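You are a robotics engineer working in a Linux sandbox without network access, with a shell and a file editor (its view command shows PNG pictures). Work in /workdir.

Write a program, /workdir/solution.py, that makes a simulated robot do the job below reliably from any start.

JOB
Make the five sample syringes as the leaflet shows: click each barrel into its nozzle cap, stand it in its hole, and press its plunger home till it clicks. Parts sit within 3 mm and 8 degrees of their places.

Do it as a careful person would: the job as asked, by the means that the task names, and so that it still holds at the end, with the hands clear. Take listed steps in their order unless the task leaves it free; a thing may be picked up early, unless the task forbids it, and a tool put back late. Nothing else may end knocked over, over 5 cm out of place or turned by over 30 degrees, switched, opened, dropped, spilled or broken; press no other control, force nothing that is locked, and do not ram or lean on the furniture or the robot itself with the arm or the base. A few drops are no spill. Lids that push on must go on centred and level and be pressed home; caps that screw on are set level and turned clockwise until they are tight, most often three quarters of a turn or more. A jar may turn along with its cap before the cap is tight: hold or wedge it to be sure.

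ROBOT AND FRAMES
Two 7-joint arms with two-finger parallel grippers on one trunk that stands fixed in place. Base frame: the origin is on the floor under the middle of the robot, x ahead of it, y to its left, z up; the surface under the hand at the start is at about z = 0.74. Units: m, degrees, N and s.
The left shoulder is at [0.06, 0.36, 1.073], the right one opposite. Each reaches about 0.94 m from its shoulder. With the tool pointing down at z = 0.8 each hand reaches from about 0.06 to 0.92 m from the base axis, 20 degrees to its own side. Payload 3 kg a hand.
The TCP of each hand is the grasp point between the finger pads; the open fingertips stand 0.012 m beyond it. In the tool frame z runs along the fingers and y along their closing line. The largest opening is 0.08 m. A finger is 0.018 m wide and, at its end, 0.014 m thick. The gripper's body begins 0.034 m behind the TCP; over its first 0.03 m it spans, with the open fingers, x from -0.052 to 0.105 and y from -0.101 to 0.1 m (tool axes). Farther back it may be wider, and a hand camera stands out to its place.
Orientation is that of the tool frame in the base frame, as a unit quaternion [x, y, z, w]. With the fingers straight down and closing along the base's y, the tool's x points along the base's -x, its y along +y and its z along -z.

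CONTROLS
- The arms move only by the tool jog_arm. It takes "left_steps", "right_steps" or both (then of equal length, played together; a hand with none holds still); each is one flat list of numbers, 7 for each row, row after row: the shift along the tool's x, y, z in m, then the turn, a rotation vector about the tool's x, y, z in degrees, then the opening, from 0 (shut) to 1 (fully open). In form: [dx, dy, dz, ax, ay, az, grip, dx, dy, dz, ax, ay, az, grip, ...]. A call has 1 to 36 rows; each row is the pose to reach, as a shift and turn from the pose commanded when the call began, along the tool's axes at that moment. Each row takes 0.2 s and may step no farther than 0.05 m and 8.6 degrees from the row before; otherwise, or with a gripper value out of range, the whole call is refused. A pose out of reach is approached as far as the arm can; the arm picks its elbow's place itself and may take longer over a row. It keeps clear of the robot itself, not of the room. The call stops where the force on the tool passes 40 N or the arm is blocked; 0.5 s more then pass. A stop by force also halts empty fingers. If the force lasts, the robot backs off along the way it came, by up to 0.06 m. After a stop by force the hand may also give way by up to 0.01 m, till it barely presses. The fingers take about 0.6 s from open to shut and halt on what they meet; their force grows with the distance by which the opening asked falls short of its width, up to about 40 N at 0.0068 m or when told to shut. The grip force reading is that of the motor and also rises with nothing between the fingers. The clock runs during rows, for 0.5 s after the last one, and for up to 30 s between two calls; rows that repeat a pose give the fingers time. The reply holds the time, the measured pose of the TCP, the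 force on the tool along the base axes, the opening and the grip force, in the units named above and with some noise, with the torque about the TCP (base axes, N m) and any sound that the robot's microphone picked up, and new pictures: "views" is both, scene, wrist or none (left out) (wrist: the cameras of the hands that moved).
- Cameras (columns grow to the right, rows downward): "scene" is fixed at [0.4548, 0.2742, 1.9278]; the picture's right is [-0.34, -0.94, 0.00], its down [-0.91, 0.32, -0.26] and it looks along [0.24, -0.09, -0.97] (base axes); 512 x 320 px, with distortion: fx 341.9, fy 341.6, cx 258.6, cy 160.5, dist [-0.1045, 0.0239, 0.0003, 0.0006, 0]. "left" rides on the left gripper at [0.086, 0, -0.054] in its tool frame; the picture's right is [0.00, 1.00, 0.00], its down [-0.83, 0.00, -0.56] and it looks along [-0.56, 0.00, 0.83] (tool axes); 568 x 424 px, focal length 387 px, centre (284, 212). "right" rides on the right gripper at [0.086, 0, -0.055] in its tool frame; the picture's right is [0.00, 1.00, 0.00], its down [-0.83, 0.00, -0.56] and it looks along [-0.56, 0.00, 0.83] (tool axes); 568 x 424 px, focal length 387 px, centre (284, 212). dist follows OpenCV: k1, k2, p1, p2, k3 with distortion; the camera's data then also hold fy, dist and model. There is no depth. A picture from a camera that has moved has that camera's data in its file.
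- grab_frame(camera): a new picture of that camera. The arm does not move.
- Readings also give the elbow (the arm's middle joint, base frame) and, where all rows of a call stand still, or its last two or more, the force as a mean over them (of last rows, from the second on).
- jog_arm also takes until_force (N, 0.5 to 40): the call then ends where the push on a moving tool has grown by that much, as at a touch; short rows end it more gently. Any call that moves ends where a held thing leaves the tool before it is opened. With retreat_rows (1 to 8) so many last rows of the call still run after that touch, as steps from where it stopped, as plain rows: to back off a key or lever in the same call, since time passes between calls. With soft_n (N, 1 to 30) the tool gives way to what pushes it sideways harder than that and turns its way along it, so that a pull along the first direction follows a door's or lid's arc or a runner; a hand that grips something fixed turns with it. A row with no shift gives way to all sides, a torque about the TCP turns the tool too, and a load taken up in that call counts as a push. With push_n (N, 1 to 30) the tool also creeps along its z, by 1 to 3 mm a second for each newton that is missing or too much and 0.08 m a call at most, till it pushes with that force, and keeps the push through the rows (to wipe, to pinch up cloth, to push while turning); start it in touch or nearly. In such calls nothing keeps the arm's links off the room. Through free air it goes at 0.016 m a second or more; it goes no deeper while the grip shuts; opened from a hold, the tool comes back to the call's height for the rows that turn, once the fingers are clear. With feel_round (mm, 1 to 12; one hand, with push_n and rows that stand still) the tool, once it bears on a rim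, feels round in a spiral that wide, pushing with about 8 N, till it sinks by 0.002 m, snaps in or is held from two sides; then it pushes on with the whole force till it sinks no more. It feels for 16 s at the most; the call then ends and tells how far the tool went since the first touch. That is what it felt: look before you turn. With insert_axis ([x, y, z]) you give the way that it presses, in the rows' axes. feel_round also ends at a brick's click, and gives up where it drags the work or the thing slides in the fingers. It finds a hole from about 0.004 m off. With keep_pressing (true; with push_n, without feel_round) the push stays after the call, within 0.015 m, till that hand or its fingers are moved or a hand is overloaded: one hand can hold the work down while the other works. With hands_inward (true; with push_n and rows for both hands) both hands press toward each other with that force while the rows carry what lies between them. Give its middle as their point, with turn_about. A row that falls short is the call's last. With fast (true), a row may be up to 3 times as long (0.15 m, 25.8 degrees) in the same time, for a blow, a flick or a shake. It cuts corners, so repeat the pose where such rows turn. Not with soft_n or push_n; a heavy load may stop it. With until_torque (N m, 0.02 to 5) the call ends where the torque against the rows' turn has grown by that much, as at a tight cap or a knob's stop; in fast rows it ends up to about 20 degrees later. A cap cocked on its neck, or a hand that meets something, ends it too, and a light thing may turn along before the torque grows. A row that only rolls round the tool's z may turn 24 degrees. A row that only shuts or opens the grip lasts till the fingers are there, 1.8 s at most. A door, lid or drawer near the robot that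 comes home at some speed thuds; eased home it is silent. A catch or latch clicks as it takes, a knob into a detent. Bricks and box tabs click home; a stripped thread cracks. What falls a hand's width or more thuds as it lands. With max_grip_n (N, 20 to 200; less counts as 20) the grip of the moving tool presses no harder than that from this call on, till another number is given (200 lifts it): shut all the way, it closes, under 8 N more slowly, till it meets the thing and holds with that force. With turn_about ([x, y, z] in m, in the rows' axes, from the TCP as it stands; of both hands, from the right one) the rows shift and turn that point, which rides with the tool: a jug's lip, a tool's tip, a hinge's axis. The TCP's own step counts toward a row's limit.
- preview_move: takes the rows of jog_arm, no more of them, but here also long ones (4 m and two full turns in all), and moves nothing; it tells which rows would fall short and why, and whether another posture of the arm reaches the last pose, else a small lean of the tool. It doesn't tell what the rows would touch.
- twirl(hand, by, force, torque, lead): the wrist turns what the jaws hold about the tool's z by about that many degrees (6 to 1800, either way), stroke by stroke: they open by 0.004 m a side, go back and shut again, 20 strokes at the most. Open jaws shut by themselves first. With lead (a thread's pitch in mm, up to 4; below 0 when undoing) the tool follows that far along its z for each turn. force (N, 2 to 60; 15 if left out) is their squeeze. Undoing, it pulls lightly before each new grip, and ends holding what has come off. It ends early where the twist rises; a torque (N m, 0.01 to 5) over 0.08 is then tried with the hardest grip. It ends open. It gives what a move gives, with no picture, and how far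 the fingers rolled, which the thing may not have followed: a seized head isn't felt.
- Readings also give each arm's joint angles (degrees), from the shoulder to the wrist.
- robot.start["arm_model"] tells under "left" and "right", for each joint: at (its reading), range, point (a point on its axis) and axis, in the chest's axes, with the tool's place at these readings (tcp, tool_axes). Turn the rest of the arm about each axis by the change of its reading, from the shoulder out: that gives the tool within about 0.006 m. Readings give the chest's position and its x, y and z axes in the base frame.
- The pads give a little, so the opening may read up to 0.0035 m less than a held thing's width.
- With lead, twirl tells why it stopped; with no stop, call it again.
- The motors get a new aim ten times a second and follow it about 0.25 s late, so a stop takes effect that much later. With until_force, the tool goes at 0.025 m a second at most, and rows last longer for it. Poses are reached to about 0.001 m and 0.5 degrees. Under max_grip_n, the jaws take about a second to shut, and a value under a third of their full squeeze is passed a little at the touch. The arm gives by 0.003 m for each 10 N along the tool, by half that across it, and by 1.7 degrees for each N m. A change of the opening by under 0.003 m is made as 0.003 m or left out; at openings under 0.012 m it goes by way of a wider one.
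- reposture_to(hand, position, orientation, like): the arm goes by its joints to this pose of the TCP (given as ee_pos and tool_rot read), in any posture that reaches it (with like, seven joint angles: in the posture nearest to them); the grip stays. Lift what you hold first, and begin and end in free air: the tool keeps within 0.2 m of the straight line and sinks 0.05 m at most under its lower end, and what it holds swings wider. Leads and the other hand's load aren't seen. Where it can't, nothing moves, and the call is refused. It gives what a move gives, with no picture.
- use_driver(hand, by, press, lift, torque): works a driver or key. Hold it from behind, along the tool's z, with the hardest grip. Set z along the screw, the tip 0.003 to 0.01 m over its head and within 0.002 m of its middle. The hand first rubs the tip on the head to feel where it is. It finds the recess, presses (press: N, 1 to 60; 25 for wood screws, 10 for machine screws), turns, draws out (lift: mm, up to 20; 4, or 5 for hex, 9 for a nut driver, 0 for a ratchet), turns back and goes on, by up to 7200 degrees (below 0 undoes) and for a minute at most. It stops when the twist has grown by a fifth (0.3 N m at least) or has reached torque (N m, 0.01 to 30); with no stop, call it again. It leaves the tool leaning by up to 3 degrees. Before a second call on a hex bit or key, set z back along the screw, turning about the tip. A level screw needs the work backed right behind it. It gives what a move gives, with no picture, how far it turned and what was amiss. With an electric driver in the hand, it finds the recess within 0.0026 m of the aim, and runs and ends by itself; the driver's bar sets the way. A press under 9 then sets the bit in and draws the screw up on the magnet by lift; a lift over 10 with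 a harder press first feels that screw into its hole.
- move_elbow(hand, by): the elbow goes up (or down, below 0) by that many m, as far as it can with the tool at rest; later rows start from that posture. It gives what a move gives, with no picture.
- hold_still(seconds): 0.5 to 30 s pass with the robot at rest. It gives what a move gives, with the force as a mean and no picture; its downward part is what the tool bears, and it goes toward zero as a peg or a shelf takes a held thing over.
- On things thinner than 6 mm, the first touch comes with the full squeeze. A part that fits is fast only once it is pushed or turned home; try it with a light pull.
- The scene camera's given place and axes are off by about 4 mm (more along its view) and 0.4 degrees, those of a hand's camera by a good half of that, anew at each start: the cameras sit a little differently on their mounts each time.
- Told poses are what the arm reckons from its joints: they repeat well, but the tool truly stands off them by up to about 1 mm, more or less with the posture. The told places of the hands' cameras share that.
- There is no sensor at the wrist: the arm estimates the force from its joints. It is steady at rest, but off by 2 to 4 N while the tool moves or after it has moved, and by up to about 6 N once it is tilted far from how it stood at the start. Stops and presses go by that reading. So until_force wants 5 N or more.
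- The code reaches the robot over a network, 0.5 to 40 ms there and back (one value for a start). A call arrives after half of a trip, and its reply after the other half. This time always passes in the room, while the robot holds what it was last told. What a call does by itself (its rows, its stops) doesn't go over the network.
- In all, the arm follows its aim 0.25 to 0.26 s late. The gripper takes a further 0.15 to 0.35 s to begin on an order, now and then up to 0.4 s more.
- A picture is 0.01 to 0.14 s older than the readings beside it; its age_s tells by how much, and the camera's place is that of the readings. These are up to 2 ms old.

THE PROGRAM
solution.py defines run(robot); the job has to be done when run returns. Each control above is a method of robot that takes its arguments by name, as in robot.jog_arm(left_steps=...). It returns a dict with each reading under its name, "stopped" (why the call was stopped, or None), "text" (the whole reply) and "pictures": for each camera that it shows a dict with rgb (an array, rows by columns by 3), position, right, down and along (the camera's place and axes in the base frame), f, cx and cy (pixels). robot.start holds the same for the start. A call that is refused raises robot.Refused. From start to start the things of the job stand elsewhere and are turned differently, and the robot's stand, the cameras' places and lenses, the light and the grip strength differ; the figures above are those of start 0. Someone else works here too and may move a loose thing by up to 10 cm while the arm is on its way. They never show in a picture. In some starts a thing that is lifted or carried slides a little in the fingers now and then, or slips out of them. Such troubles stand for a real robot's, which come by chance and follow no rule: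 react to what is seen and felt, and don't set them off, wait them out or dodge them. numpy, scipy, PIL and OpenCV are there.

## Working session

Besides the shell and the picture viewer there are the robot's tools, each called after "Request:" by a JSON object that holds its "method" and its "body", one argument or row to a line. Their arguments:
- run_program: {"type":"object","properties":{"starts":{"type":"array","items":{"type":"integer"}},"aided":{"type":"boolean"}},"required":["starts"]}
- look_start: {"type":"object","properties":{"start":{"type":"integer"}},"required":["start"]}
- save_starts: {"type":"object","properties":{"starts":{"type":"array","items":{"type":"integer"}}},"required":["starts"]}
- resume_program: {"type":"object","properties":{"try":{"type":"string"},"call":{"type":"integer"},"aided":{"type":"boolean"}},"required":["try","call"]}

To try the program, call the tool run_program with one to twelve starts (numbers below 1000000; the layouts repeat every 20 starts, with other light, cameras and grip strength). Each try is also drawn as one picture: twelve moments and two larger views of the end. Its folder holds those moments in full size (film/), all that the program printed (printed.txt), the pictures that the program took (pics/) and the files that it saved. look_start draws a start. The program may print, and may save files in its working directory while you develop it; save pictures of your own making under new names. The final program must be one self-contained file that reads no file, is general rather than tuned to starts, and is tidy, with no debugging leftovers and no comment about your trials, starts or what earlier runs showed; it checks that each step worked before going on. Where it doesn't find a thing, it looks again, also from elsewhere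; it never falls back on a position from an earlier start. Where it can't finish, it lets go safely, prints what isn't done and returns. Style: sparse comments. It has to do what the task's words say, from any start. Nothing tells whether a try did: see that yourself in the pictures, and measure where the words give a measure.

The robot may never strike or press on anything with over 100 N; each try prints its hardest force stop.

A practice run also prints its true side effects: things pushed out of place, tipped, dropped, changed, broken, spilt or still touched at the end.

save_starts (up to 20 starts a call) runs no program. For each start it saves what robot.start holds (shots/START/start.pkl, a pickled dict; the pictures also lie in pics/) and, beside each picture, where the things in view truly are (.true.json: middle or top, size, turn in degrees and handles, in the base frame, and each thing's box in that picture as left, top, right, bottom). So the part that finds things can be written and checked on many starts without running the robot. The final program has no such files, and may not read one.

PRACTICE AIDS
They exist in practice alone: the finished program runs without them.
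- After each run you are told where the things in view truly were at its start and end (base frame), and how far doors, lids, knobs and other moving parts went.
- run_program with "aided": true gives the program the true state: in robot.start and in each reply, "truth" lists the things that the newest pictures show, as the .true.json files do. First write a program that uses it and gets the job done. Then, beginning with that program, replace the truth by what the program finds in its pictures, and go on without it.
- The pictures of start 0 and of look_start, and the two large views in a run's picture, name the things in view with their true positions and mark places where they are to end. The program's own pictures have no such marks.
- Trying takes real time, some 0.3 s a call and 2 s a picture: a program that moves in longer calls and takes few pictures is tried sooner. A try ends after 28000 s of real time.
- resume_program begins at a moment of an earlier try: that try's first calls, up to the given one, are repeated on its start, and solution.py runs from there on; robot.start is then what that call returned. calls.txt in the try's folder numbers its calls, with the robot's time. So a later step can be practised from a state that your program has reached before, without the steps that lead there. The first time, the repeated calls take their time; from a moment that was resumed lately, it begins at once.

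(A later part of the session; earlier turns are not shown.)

Request:
{"method": "run_program", "body": {
  "starts": [1304,1326,1348,1371,1393,1414,1435,1457]
}}

```text
start 1304: the program ran to its end; ended at 1210 s after 784 calls; force stops 0; side effects: none; picture: runs/025_start1304/film.png
truly, at the start (base frame, m): nozzle cap middle [0.564, -0.174, 0.753], turned 66.0 degrees; nozzle cap middle [0.671, 0.078, 0.753], turned -66.0 degrees; nozzle cap middle [0.808, -0.033, 0.753], turned 68.0 degrees; nozzle cap middle [0.679, 0.306, 0.753], turned -131.0 degrees; nozzle cap middle [0.677, 0.124, 0.753], turned -179.0 degrees; five millilitre barrel middle [0.885, 0.423, 0.749], turned 171.0 degrees; plunger middle [0.81, -0.14, 0.779], turned 55.0 degrees; ten millilitre barrel middle [0.55, 0.183, 0.751], turned 155.0 degrees; plunger middle [0.68, -0.443, 0.8], turned -90.0 degrees; twenty millilitre barrel middle [0.64, 0.157, 0.753], turned -110.0 degrees; plunger middle [0.616, -0.427, 0.795], turned 83.0 degrees; thirty millilitre barrel middle [0.63, 0.51, 0.755], turned 8.0 degrees; plunger middle [0.599, -0.245, 0.799], turned -176.0 degrees; sixty millilitre barrel middle [0.678, 0.276, 0.757], turned -130.0 degrees; plunger middle [0.675, -0.068, 0.808], turned 106.0 degrees; cap holder middle [0.6, 0.0, 0.749], turned -90.0 degrees
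truly, at the end (base frame, m): nozzle cap middle [0.729, 0.108, 0.757], turned 5.0 degrees; nozzle cap middle [0.73, 0.054, 0.757], turned -21.0 degrees; nozzle cap middle [0.73, 0.0, 0.757], turned 70.0 degrees; nozzle cap middle [0.73, -0.054, 0.757], turned -103.0 degrees; nozzle cap middle [0.73, -0.108, 0.757], turned -142.0 degrees; five millilitre barrel middle [0.73, 0.108, 0.797], turned -24.0 degrees; plunger middle [0.73, 0.108, 0.812], turned 21.0 degrees; ten millilitre barrel middle [0.73, 0.054, 0.81], turned -140.0 degrees; plunger middle [0.73, 0.054, 0.825], turned -123.0 degrees; twenty millilitre barrel middle [0.73, 0.0, 0.813], turned 53.0 degrees; plunger middle [0.73, 0.0, 0.828], turned -171.0 degrees; thirty millilitre barrel middle [0.73, -0.054, 0.817], turned -159.0 degrees; plunger middle [0.73, -0.054, 0.832], turned 125.0 degrees; sixty millilitre barrel middle [0.73, -0.107, 0.826], turned 169.0 degrees; plunger middle [0.73, -0.107, 0.841], turned 154.0 degrees; plunger holder middle [0.68, -0.335, 0.757], turned -90.0 degrees
All five syringes are made.

start 1326: the program ran to its end; ended at 1108 s after 711 calls; force stops 0; side effects: none; picture: runs/025_start1326/film.png
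truly, at the start (base frame, m): nozzle cap middle [0.659, -0.1, 0.753], turned -72.0 degrees; nozzle cap middle [0.562, -0.238, 0.753], turned 156.0 degrees; nozzle cap middle [0.664, 0.116, 0.753], turned -34.0 degrees; nozzle cap middle [0.625, -0.175, 0.753], turned -21.0 degrees; nozzle cap middle [0.742, 0.231, 0.753], turned -85.0 degrees; five millilitre barrel middle [0.613, 0.238, 0.749], turned 138.0 degrees; plunger middle [0.851, -0.202, 0.779], turned 48.0 degrees; ten millilitre barrel middle [0.568, 0.332, 0.751], turned -3.0 degrees; plunger middle [0.69, -0.423, 0.8], turned -88.0 degrees; twenty millilitre barrel middle [0.812, 0.215, 0.753], turned 180.0 degrees; plunger middle [0.85, -0.48, 0.795], turned -60.0 degrees; thirty millilitre barrel middle [0.71, 0.526, 0.755], turned 125.0 degrees; plunger middle [0.567, -0.484, 0.799], turned 38.0 degrees; sixty millilitre barrel middle [0.678, 0.004, 0.758], turned -178.0 degrees; plunger middle [0.577, -0.313, 0.808], turned -49.0 degrees; plunger holder middle [0.686, -0.315, 0.757], turned -88.0 degrees
truly, at the end (base frame, m): nozzle cap middle [0.73, 0.108, 0.757], turned -159.0 degrees; nozzle cap middle [0.73, 0.054, 0.757], turned 180.0 degrees; nozzle cap middle [0.73, 0.0, 0.757], turned 26.0 degrees; nozzle cap middle [0.73, -0.054, 0.757], turned -58.0 degrees; nozzle cap middle [0.73, -0.108, 0.757], turned -48.0 degrees; five millilitre barrel middle [0.73, 0.108, 0.797], turned 171.0 degrees; plunger middle [0.73, 0.108, 0.812], turned 95.0 degrees; ten millilitre barrel middle [0.73, 0.054, 0.81], turned -138.0 degrees; plunger middle [0.73, 0.054, 0.825], turned -112.0 degrees; twenty millilitre barrel middle [0.73, 0.0, 0.813], turned -138.0 degrees; plunger middle [0.73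, 0.0, 0.828], turned -3.0 degrees; thirty millilitre barrel middle [0.73, -0.054, 0.817], turned -161.0 degrees; plunger middle [0.73, -0.054, 0.832], turned -1.0 degrees; sixty millilitre barrel middle [0.73, -0.108, 0.826], turned 23.0 degrees; plunger middle [0.73, -0.108, 0.841], turned -143.0 degrees; barrel holder middle [0.68, 0.335, 0.758], turned -90.0 degrees
All five syringes are made.

start 1348: the program ran to its end; ended at 1173 s after 768 calls; force stops 0; side effects: none; picture: runs/025_start1348/film.png
truly, at the start (base frame, m): nozzle cap middle [0.539, 0.025, 0.753], turned -43.0 degrees; nozzle cap middle [0.555, -0.033, 0.753], turned 151.0 degrees; nozzle cap middle [0.776, 0.394, 0.753], turned 112.0 degrees; nozzle cap middle [0.595, -0.02, 0.753], turned 11.0 degrees; nozzle cap middle [0.591, 0.32, 0.753], turned -115.0 degrees; five millilitre barrel middle [0.762, 0.675, 0.749], turned -57.0 degrees; plunger middle [0.776, 0.222, 0.779], turned -75.0 degrees; ten millilitre barrel middle [0.575, 0.561, 0.751], turned 84.0 degrees; plunger middle [0.68, -0.293, 0.8], turned -90.0 degrees; twenty millilitre barrel middle [0.673, 0.271, 0.753], turned 170.0 degrees; plunger middle [0.774, -0.116, 0.795], turned 135.0 degrees; thirty millilitre barrel middle [0.572, 0.433, 0.755], turned -132.0 degrees; plunger middle [0.576, -0.225, 0.799], turned 28.0 degrees; sixty millilitre barrel middle [0.657, 0.692, 0.757], turned -48.0 degrees; plunger middle [0.587, -0.089, 0.808], turned -29.0 degrees; plunger holder middle [0.68, -0.185, 0.757], turned -90.0 degrees
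truly, at the end (base frame, m): nozzle cap middle [0.73, 0.258, 0.757], turned -57.0 degrees; nozzle cap middle [0.73, 0.204, 0.757], turned 163.0 degrees; nozzle cap middle [0.73, 0.15, 0.757], turned 147.0 degrees; nozzle cap middle [0.73, 0.096, 0.757], turned 167.0 degrees; nozzle cap middle [0.73, 0.042, 0.757], turned -57.0 degrees; five millilitre barrel middle [0.73, 0.258, 0.797], turned -177.0 degrees; plunger middle [0.73, 0.258, 0.812], turned 141.0 degrees; ten millilitre barrel middle [0.73, 0.204, 0.81], turned -150.0 degrees; plunger middle [0.73, 0.204, 0.825], turned -135.0 degrees; twenty millilitre barrel middle [0.73, 0.15, 0.813], turned 160.0 degrees; plunger middle [0.73, 0.15, 0.828], turned 145.0 degrees; thirty millilitre barrel middle [0.73, 0.096, 0.817], turned -42.0 degrees; plunger middle [0.73, 0.096, 0.832], turned -4.0 degrees; sixty millilitre barrel middle [0.73, 0.042, 0.826], turned -116.0 degrees; plunger middle [0.73, 0.042, 0.841], turned -7.0 degrees; barrel holder middle [0.68, 0.485, 0.758], turned -90.0 degrees
All five syringes are made.

start 1371: the program ran to its end; ended at 1438 s after 910 calls; force stops 0; side effects: none; picture: runs/025_start1371/film.png
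truly, at the start (base frame, m): nozzle cap middle [0.616, 0.348, 0.753], turned -115.0 degrees; nozzle cap middle [0.53, 0.221, 0.753], turned 78.0 degrees; nozzle cap middle [0.682, 0.023, 0.753], turned 56.0 degrees; nozzle cap middle [0.725, 0.34, 0.748], turned 178.0 degrees; nozzle cap middle [0.64, 0.013, 0.753], turned -4.0 degrees; five millilitre barrel middle [0.57, 0.35, 0.749], turned 7.0 degrees; plunger middle [0.642, -0.414, 0.779], turned 77.0 degrees; ten millilitre barrel middle [0.587, 0.395, 0.751], turned 69.0 degrees; plunger middle [0.668, -0.299, 0.8], turned -70.0 degrees; twenty millilitre barrel middle [0.787, 0.152, 0.753], turned -158.0 degrees; plunger middle [0.68, 0.135, 0.795], turned -7.0 degrees; thirty millilitre barrel middle [0.802, 0.569, 0.755], turned 167.0 degrees; plunger middle [0.82, -0.389, 0.799], turned 138.0 degrees; sixty millilitre barrel middle [0.768, 0.426, 0.757], turned 173.0 degrees; plunger middle [0.841, -0.187, 0.808], turned -130.0 degrees; cap holder middle [0.6, 0.15, 0.749], turned -90.0 degrees
truly, at the end (base frame, m): nozzle cap middle [0.73, 0.258, 0.757], turned -114.0 degrees; nozzle cap middle [0.73, 0.204, 0.757], turned 138.0 degrees; nozzle cap middle [0.73, 0.15, 0.757], turned -2.0 degrees; nozzle cap middle [0.73, 0.096, 0.757], turned -48.0 degrees; nozzle cap middle [0.73, 0.042, 0.757], turned 78.0 degrees; five millilitre barrel middle [0.73, 0.258, 0.797], turned -164.0 degrees; plunger middle [0.73, 0.258, 0.812], turned 91.0 degrees; ten millilitre barrel middle [0.73, 0.204, 0.81], turned 75.0 degrees; plunger middle [0.73, 0.204, 0.825], turned -151.0 degrees; twenty millilitre barrel middle [0.73, 0.15, 0.813], turned 123.0 degrees; plunger middle [0.73, 0.15, 0.828], turned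 54.0 degrees; thirty millilitre barrel middle [0.73, 0.096, 0.817], turned 164.0 degrees; plunger middle [0.73, 0.096, 0.832], turned -119.0 degrees; sixty millilitre barrel middle [0.73, 0.042, 0.826], turned -80.0 degrees; plunger middle [0.73, 0.042, 0.841], turned -127.0 degrees; barrel holder middle [0.68, 0.485, 0.758], turned -90.0 degrees
All five syringes are made.

start 1393: the program ran to its end; ended at 1181 s after 768 calls; force stops 0; side effects: none; picture: runs/025_start1393/film.png
truly, at the start (base frame, m): nozzle cap middle [0.847, 0.261, 0.753], turned 21.0 degrees; nozzle cap middle [0.658, -0.043, 0.753], turned -103.0 degrees; nozzle cap middle [0.586, 0.113, 0.753], turned 97.0 degrees; nozzle cap middle [0.605, 0.076, 0.753], turned -107.0 degrees; nozzle cap middle [0.645, 0.318, 0.753], turned 96.0 degrees; five millilitre barrel middle [0.724, 0.135, 0.749], turned 162.0 degrees; plunger middle [0.614, -0.034, 0.779], turned 165.0 degrees; ten millilitre barrel middle [0.624, 0.442, 0.751], turned -138.0 degrees; plunger middle [0.715, -0.258, 0.8], turned -90.0 degrees; twenty millilitre barrel middle [0.635, 0.502, 0.753], turned -157.0 degrees; plunger middle [0.825, 0.084, 0.795], turned -49.0 degrees; thirty millilitre barrel middle [0.811, 0.527, 0.755], turned -38.0 degrees; plunger middle [0.836, -0.342, 0.799], turned 96.0 degrees; sixty millilitre barrel middle [0.746, 0.683, 0.757], turned 41.0 degrees; plunger middle [0.863, -0.252, 0.808], turned -115.0 degrees; plunger holder middle [0.716, -0.15, 0.757], turned -90.0 degrees
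truly, at the end (base frame, m): nozzle cap middle [0.78, 0.258, 0.757], turned -15.0 degrees; nozzle cap middle [0.78, 0.204, 0.757], turned -17.0 degrees; nozzle cap middle [0.78, 0.15, 0.757], turned 156.0 degrees; nozzle cap middle [0.78, 0.096, 0.757], turned -45.0 degrees; nozzle cap middle [0.78, 0.042, 0.757], turned 149.0 degrees; five millilitre barrel middle [0.78, 0.258, 0.797], turned 144.0 degrees; plunger middle [0.78, 0.258, 0.812], turned 129.0 degrees; ten millilitre barrel middle [0.78, 0.204, 0.81], turned -136.0 degrees; plunger middle [0.78, 0.204, 0.825], turned -121.0 degrees; twenty millilitre barrel middle [0.78, 0.15, 0.813], turned -163.0 degrees; plunger middle [0.78, 0.15, 0.828], turned -95.0 degrees; thirty millilitre barrel middle [0.78, 0.096, 0.817], turned -163.0 degrees; plunger middle [0.78, 0.096, 0.832], turned 120.0 degrees; sixty millilitre barrel middle [0.78, 0.042, 0.826], turned -145.0 degrees; plunger middle [0.78, 0.042, 0.841], turned -40.0 degrees
All five syringes are made.

start 1414: the program ran to its end; ended at 1225 s after 809 calls; force stops 0; side effects: none; picture: runs/025_start1414/film.png
truly, at the start (base frame, m): nozzle cap middle [0.723, 0.154, 0.753], turned 15.0 degrees; nozzle cap middle [0.709, 0.037, 0.753], turned 40.0 degrees; nozzle cap middle [0.593, 0.42, 0.753], turned -47.0 degrees; nozzle cap middle [0.71, 0.259, 0.753], turned -89.0 degrees; nozzle cap middle [0.581, 0.073, 0.753], turned 132.0 degrees; five millilitre barrel middle [0.649, 0.477, 0.749], turned 51.0 degrees; plunger middle [0.698, -0.209, 0.779], turned 79.0 degrees; ten millilitre barrel middle [0.687, 0.579, 0.751], turned -69.0 degrees; plunger middle [0.864, -0.345, 0.8], turned -64.0 degrees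; twenty millilitre barrel middle [0.834, 0.531, 0.753], turned -156.0 degrees; plunger middle [0.661, -0.082, 0.795], turned -173.0 degrees; thirty millilitre barrel middle [0.664, 0.371, 0.755], turned -173.0 degrees; plunger middle [0.714, -0.424, 0.799], turned 4.0 degrees; sixty millilitre barrel middle [0.631, 0.535, 0.758], turned -120.0 degrees; plunger middle [0.627, -0.305, 0.808], turned -43.0 degrees; barrel holder middle [0.73, 0.435, 0.758], turned -90.0 degrees
truly, at the end (base frame, m): nozzle cap middle [0.78, 0.208, 0.757], turned -34.0 degrees; nozzle cap middle [0.78, 0.154, 0.757], turned 43.0 degrees; nozzle cap middle [0.78, 0.1, 0.757], turned -8.0 degrees; nozzle cap middle [0.78, 0.046, 0.757], turned -52.0 degrees; nozzle cap middle [0.78, -0.008, 0.757], turned -168.0 degrees; five millilitre barrel middle [0.78, 0.208, 0.797], turned -175.0 degrees; plunger middle [0.78, 0.208, 0.812], turned 80.0 degrees; ten millilitre barrel middle [0.78, 0.154, 0.81], turned -177.0 degrees; plunger middle [0.78, 0.154, 0.825], turned -12.0 degrees; twenty millilitre barrel middle [0.78, 0.1, 0.813], turned -171.0 degrees; plunger middle [0.78, 0.1, 0.828], turned 176.0 degrees; thirty millilitre barrel middle [0.78, 0.046, 0.817], turned -137.0 degrees; plunger middle [0.78, 0.046, 0.832], turned -3.0 degrees; sixty millilitre barrel middle [0.78, -0.008, 0.826], turned 167.0 degrees; plunger middle [0.78, -0.008, 0.841], turned -117.0 degrees
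Trying again: the 10 ml barrel slipped out of the fingers.
All five syringes are made.

start 1435: the program ran to its end; ended at 1101 s after 728 calls; force stops 0; side effects: none; picture: runs/025_start1435/film.png
truly, at the start (base frame, m): nozzle cap middle [0.628, 0.046, 0.753], turned 52.0 degrees; nozzle cap middle [0.721, 0.011, 0.753], turned -97.0 degrees; nozzle cap middle [0.588, -0.242, 0.753], turned 64.0 degrees; nozzle cap middle [0.605, 0.108, 0.753], turned 23.0 degrees; nozzle cap middle [0.713, -0.052, 0.753], turned 20.0 degrees; five millilitre barrel middle [0.625, 0.189, 0.749], turned -40.0 degrees; plunger middle [0.683, -0.352, 0.779], turned -98.0 degrees; ten millilitre barrel middle [0.699, 0.236, 0.751], turned 5.0 degrees; plunger middle [0.797, -0.564, 0.8], turned -110.0 degrees; twenty millilitre barrel middle [0.816, 0.379, 0.753], turned 23.0 degrees; plunger middle [0.64, -0.625, 0.795], turned 138.0 degrees; thirty millilitre barrel middle [0.751, 0.101, 0.755], turned -98.0 degrees; plunger middle [0.902, -0.21, 0.799], turned -85.0 degrees; sixty millilitre barrel middle [0.665, 0.43, 0.757], turned 135.0 degrees; plunger middle [0.715, -0.296, 0.808], turned 17.0 degrees; cap holder middle [0.65, -0.1, 0.749], turned -90.0 degrees
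truly, at the end (base frame, m): nozzle cap middle [0.78, 0.008, 0.757], turned 89.0 degrees; nozzle cap middle [0.78, -0.046, 0.757], turned -37.0 degrees; nozzle cap middle [0.78, -0.1, 0.757], turned 28.0 degrees; nozzle cap middle [0.78, -0.154, 0.757], turned -51.0 degrees; nozzle cap middle [0.78, -0.208, 0.757], turned -14.0 degrees; five millilitre barrel middle [0.78, 0.008, 0.797], turned -149.0 degrees; plunger middle [0.78, 0.008, 0.812], turned -125.0 degrees; ten millilitre barrel middle [0.78, -0.046, 0.81], turned -114.0 degrees; plunger middle [0.78, -0.046, 0.825], turned -40.0 degrees; twenty millilitre barrel middle [0.78, -0.1, 0.813], turned -150.0 degrees; plunger middle [0.78, -0.1, 0.828], turned 135.0 degrees; thirty millilitre barrel middle [0.78, -0.154, 0.817], turned -25.0 degrees; plunger middle [0.78, -0.154, 0.832], turned -39.0 degrees; sixty millilitre barrel middle [0.78, -0.208, 0.826], turned -134.0 degrees; plunger middle [0.78, -0.208, 0.841], turned -60.0 degrees
Trying again: the 60 ml barrel slipped out of the fingers.
All five syringes are made.

start 1457: the program ran to its end; ended at 1164 s after 784 calls; force stops 0; side effects: none; picture: runs/025_start1457/film.png
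truly, at the start (base frame, m): nozzle cap middle [0.54, 0.013, 0.753], turned -177.0 degrees; nozzle cap middle [0.603, 0.146, 0.753], turned -99.0 degrees; nozzle cap middle [0.676, -0.103, 0.753], turned 123.0 degrees; nozzle cap middle [0.672, -0.023, 0.753], turned 175.0 degrees; nozzle cap middle [0.541, -0.034, 0.753], turned -31.0 degrees; five millilitre barrel middle [0.792, 0.324, 0.749], turned 0.0 degrees; plunger middle [0.558, -0.452, 0.779], turned -32.0 degrees; ten millilitre barrel middle [0.839, 0.206, 0.751], turned 164.0 degrees; plunger middle [0.726, -0.52, 0.8], turned -97.0 degrees; twenty millilitre barrel middle [0.894, 0.256, 0.753], turned 35.0 degrees; plunger middle [0.587, -0.349, 0.795], turned -28.0 degrees; thirty millilitre barrel middle [0.575, 0.321, 0.755], turned -54.0 degrees; plunger middle [0.561, -0.288, 0.799], turned -178.0 degrees; sixty millilitre barrel middle [0.574, 0.461, 0.757], turned 157.0 degrees; plunger middle [0.777, -0.162, 0.808], turned 55.0 degrees; barrel holder middle [0.68, 0.285, 0.758], turned -90.0 degrees
truly, at the end (base frame, m): nozzle cap middle [0.73, 0.058, 0.757], turned -169.0 degrees; nozzle cap middle [0.73, 0.004, 0.757], turned -62.0 degrees; nozzle cap middle [0.73, -0.049, 0.757], turned 156.0 degrees; nozzle cap middle [0.73, -0.104, 0.757], turned 103.0 degrees; nozzle cap middle [0.73, -0.158, 0.757], turned 60.0 degrees; five millilitre barrel middle [0.73, 0.058, 0.797], turned -176.0 degrees; plunger middle [0.73, 0.058, 0.812], turned -101.0 degrees; ten millilitre barrel middle [0.73, 0.004, 0.81], turned -137.0 degrees; plunger middle [0.73, 0.004, 0.825], turned -62.0 degrees; twenty millilitre barrel middle [0.73, -0.049, 0.813], turned 53.0 degrees; plunger middle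 [0.73, -0.049, 0.828], turned -111.0 degrees; thirty millilitre barrel middle [0.73, -0.104, 0.817], turned -157.0 degrees; plunger middle [0.73, -0.104, 0.832], turned -171.0 degrees; sixty millilitre barrel middle [0.73, -0.158, 0.826], turned -132.0 degrees; plunger middle [0.73, -0.158, 0.841], turned -178.0 degrees
All five syringes are made.
```

View /workdir/runs/025_start1414/film.png

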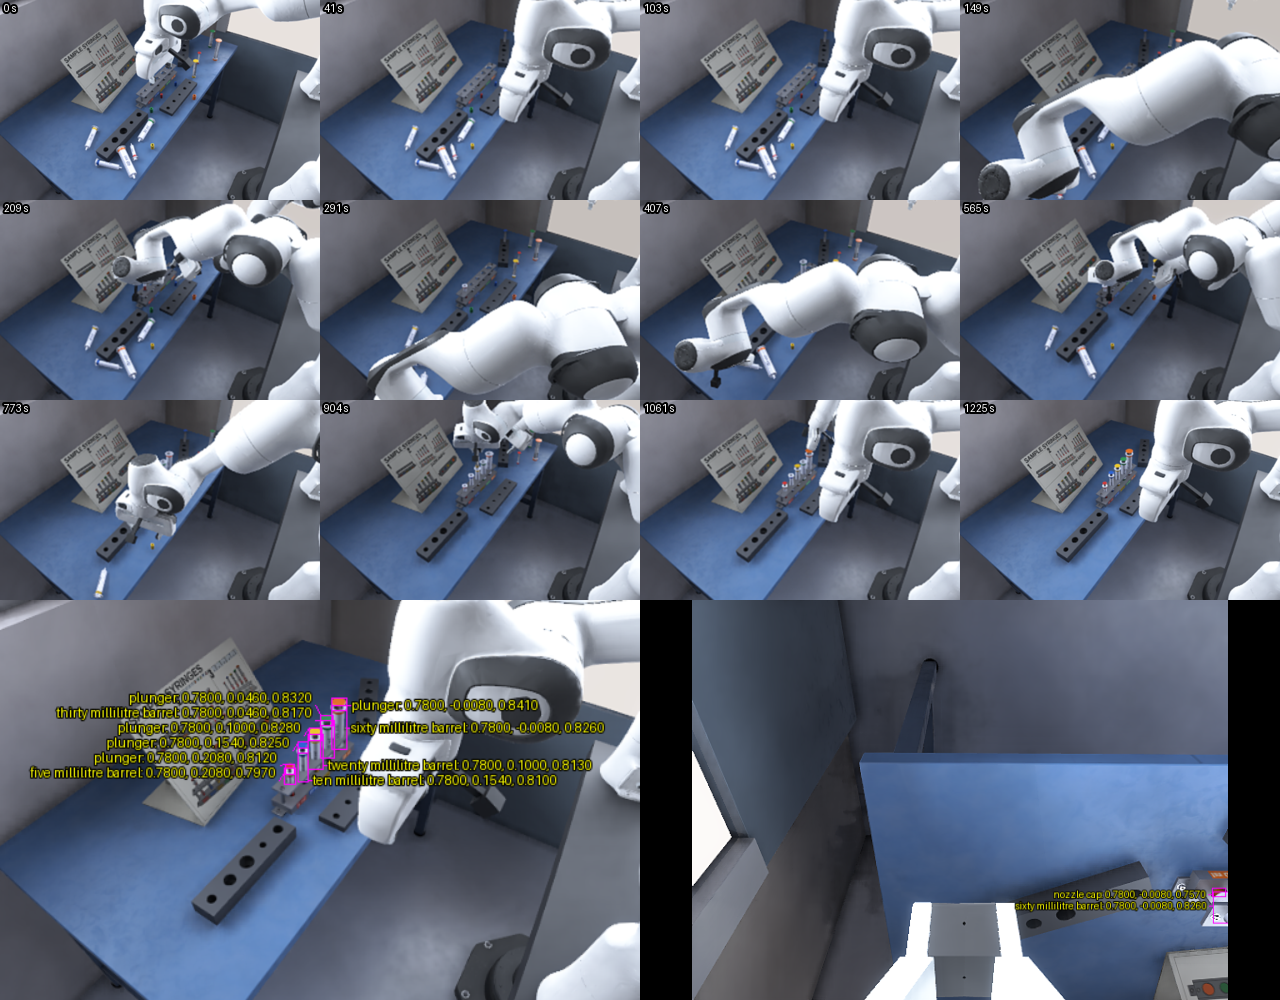

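```bash
cd /workdir && for d in runs/024_start* runs/025_start*; do echo "== $d"; cat $d/printed.txt; done; ls runs/025_start1414; grep -il "thud" runs/024_start*/calls.txt runs/025_start*/calls.txt; head -5 runs/025_start1414/calls.txt
```

```text
== runs/024_start1003
Trying again: the 5 ml barrel met something on its way down.
All five syringes are made.
== runs/024_start1025
All five syringes are made.
== runs/024_start1047
All five syringes are made.
== runs/024_start1069
All five syringes are made.
== runs/024_start1090
All five syringes are made.
== runs/024_start1112
All five syringes are made.
== runs/024_start1136
Trying again: the 20 ml cap is the other way round.
All five syringes are made.
== runs/024_start1158
Trying again: the 10 ml barrel is not where it was.
Trying again: the 30 ml barrel has shifted in the fingers.
All five syringes are made.
== runs/024_start1179
All five syringes are made.
== runs/024_start1180
All five syringes are made.
== runs/024_start1201
All five syringes are made.
== runs/024_start1222
All five syringes are made.
== runs/025_start1304
All five syringes are made.
== runs/025_start1326
All five syringes are made.
== runs/025_start1348
All five syringes are made.
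== runs/025_start1371
All five syringes are made.
== runs/025_start1393
All five syringes are made.
== runs/025_start1414
Trying again: the 10 ml barrel slipped out of the fingers.
All five syringes are made.
== runs/025_start1435
Trying again: the 60 ml barrel slipped out of the fingers.
All five syringes are made.
== runs/025_start1457
All five syringes are made.
calls.txt
film
film.png
pics
printed.txt
solution.py
1 3.4 s reposture_to
2 5.2 s reposture_to
3 6.2 s hold_still
4 6.2 s grab_frame
5 7.6 s reposture_to
```

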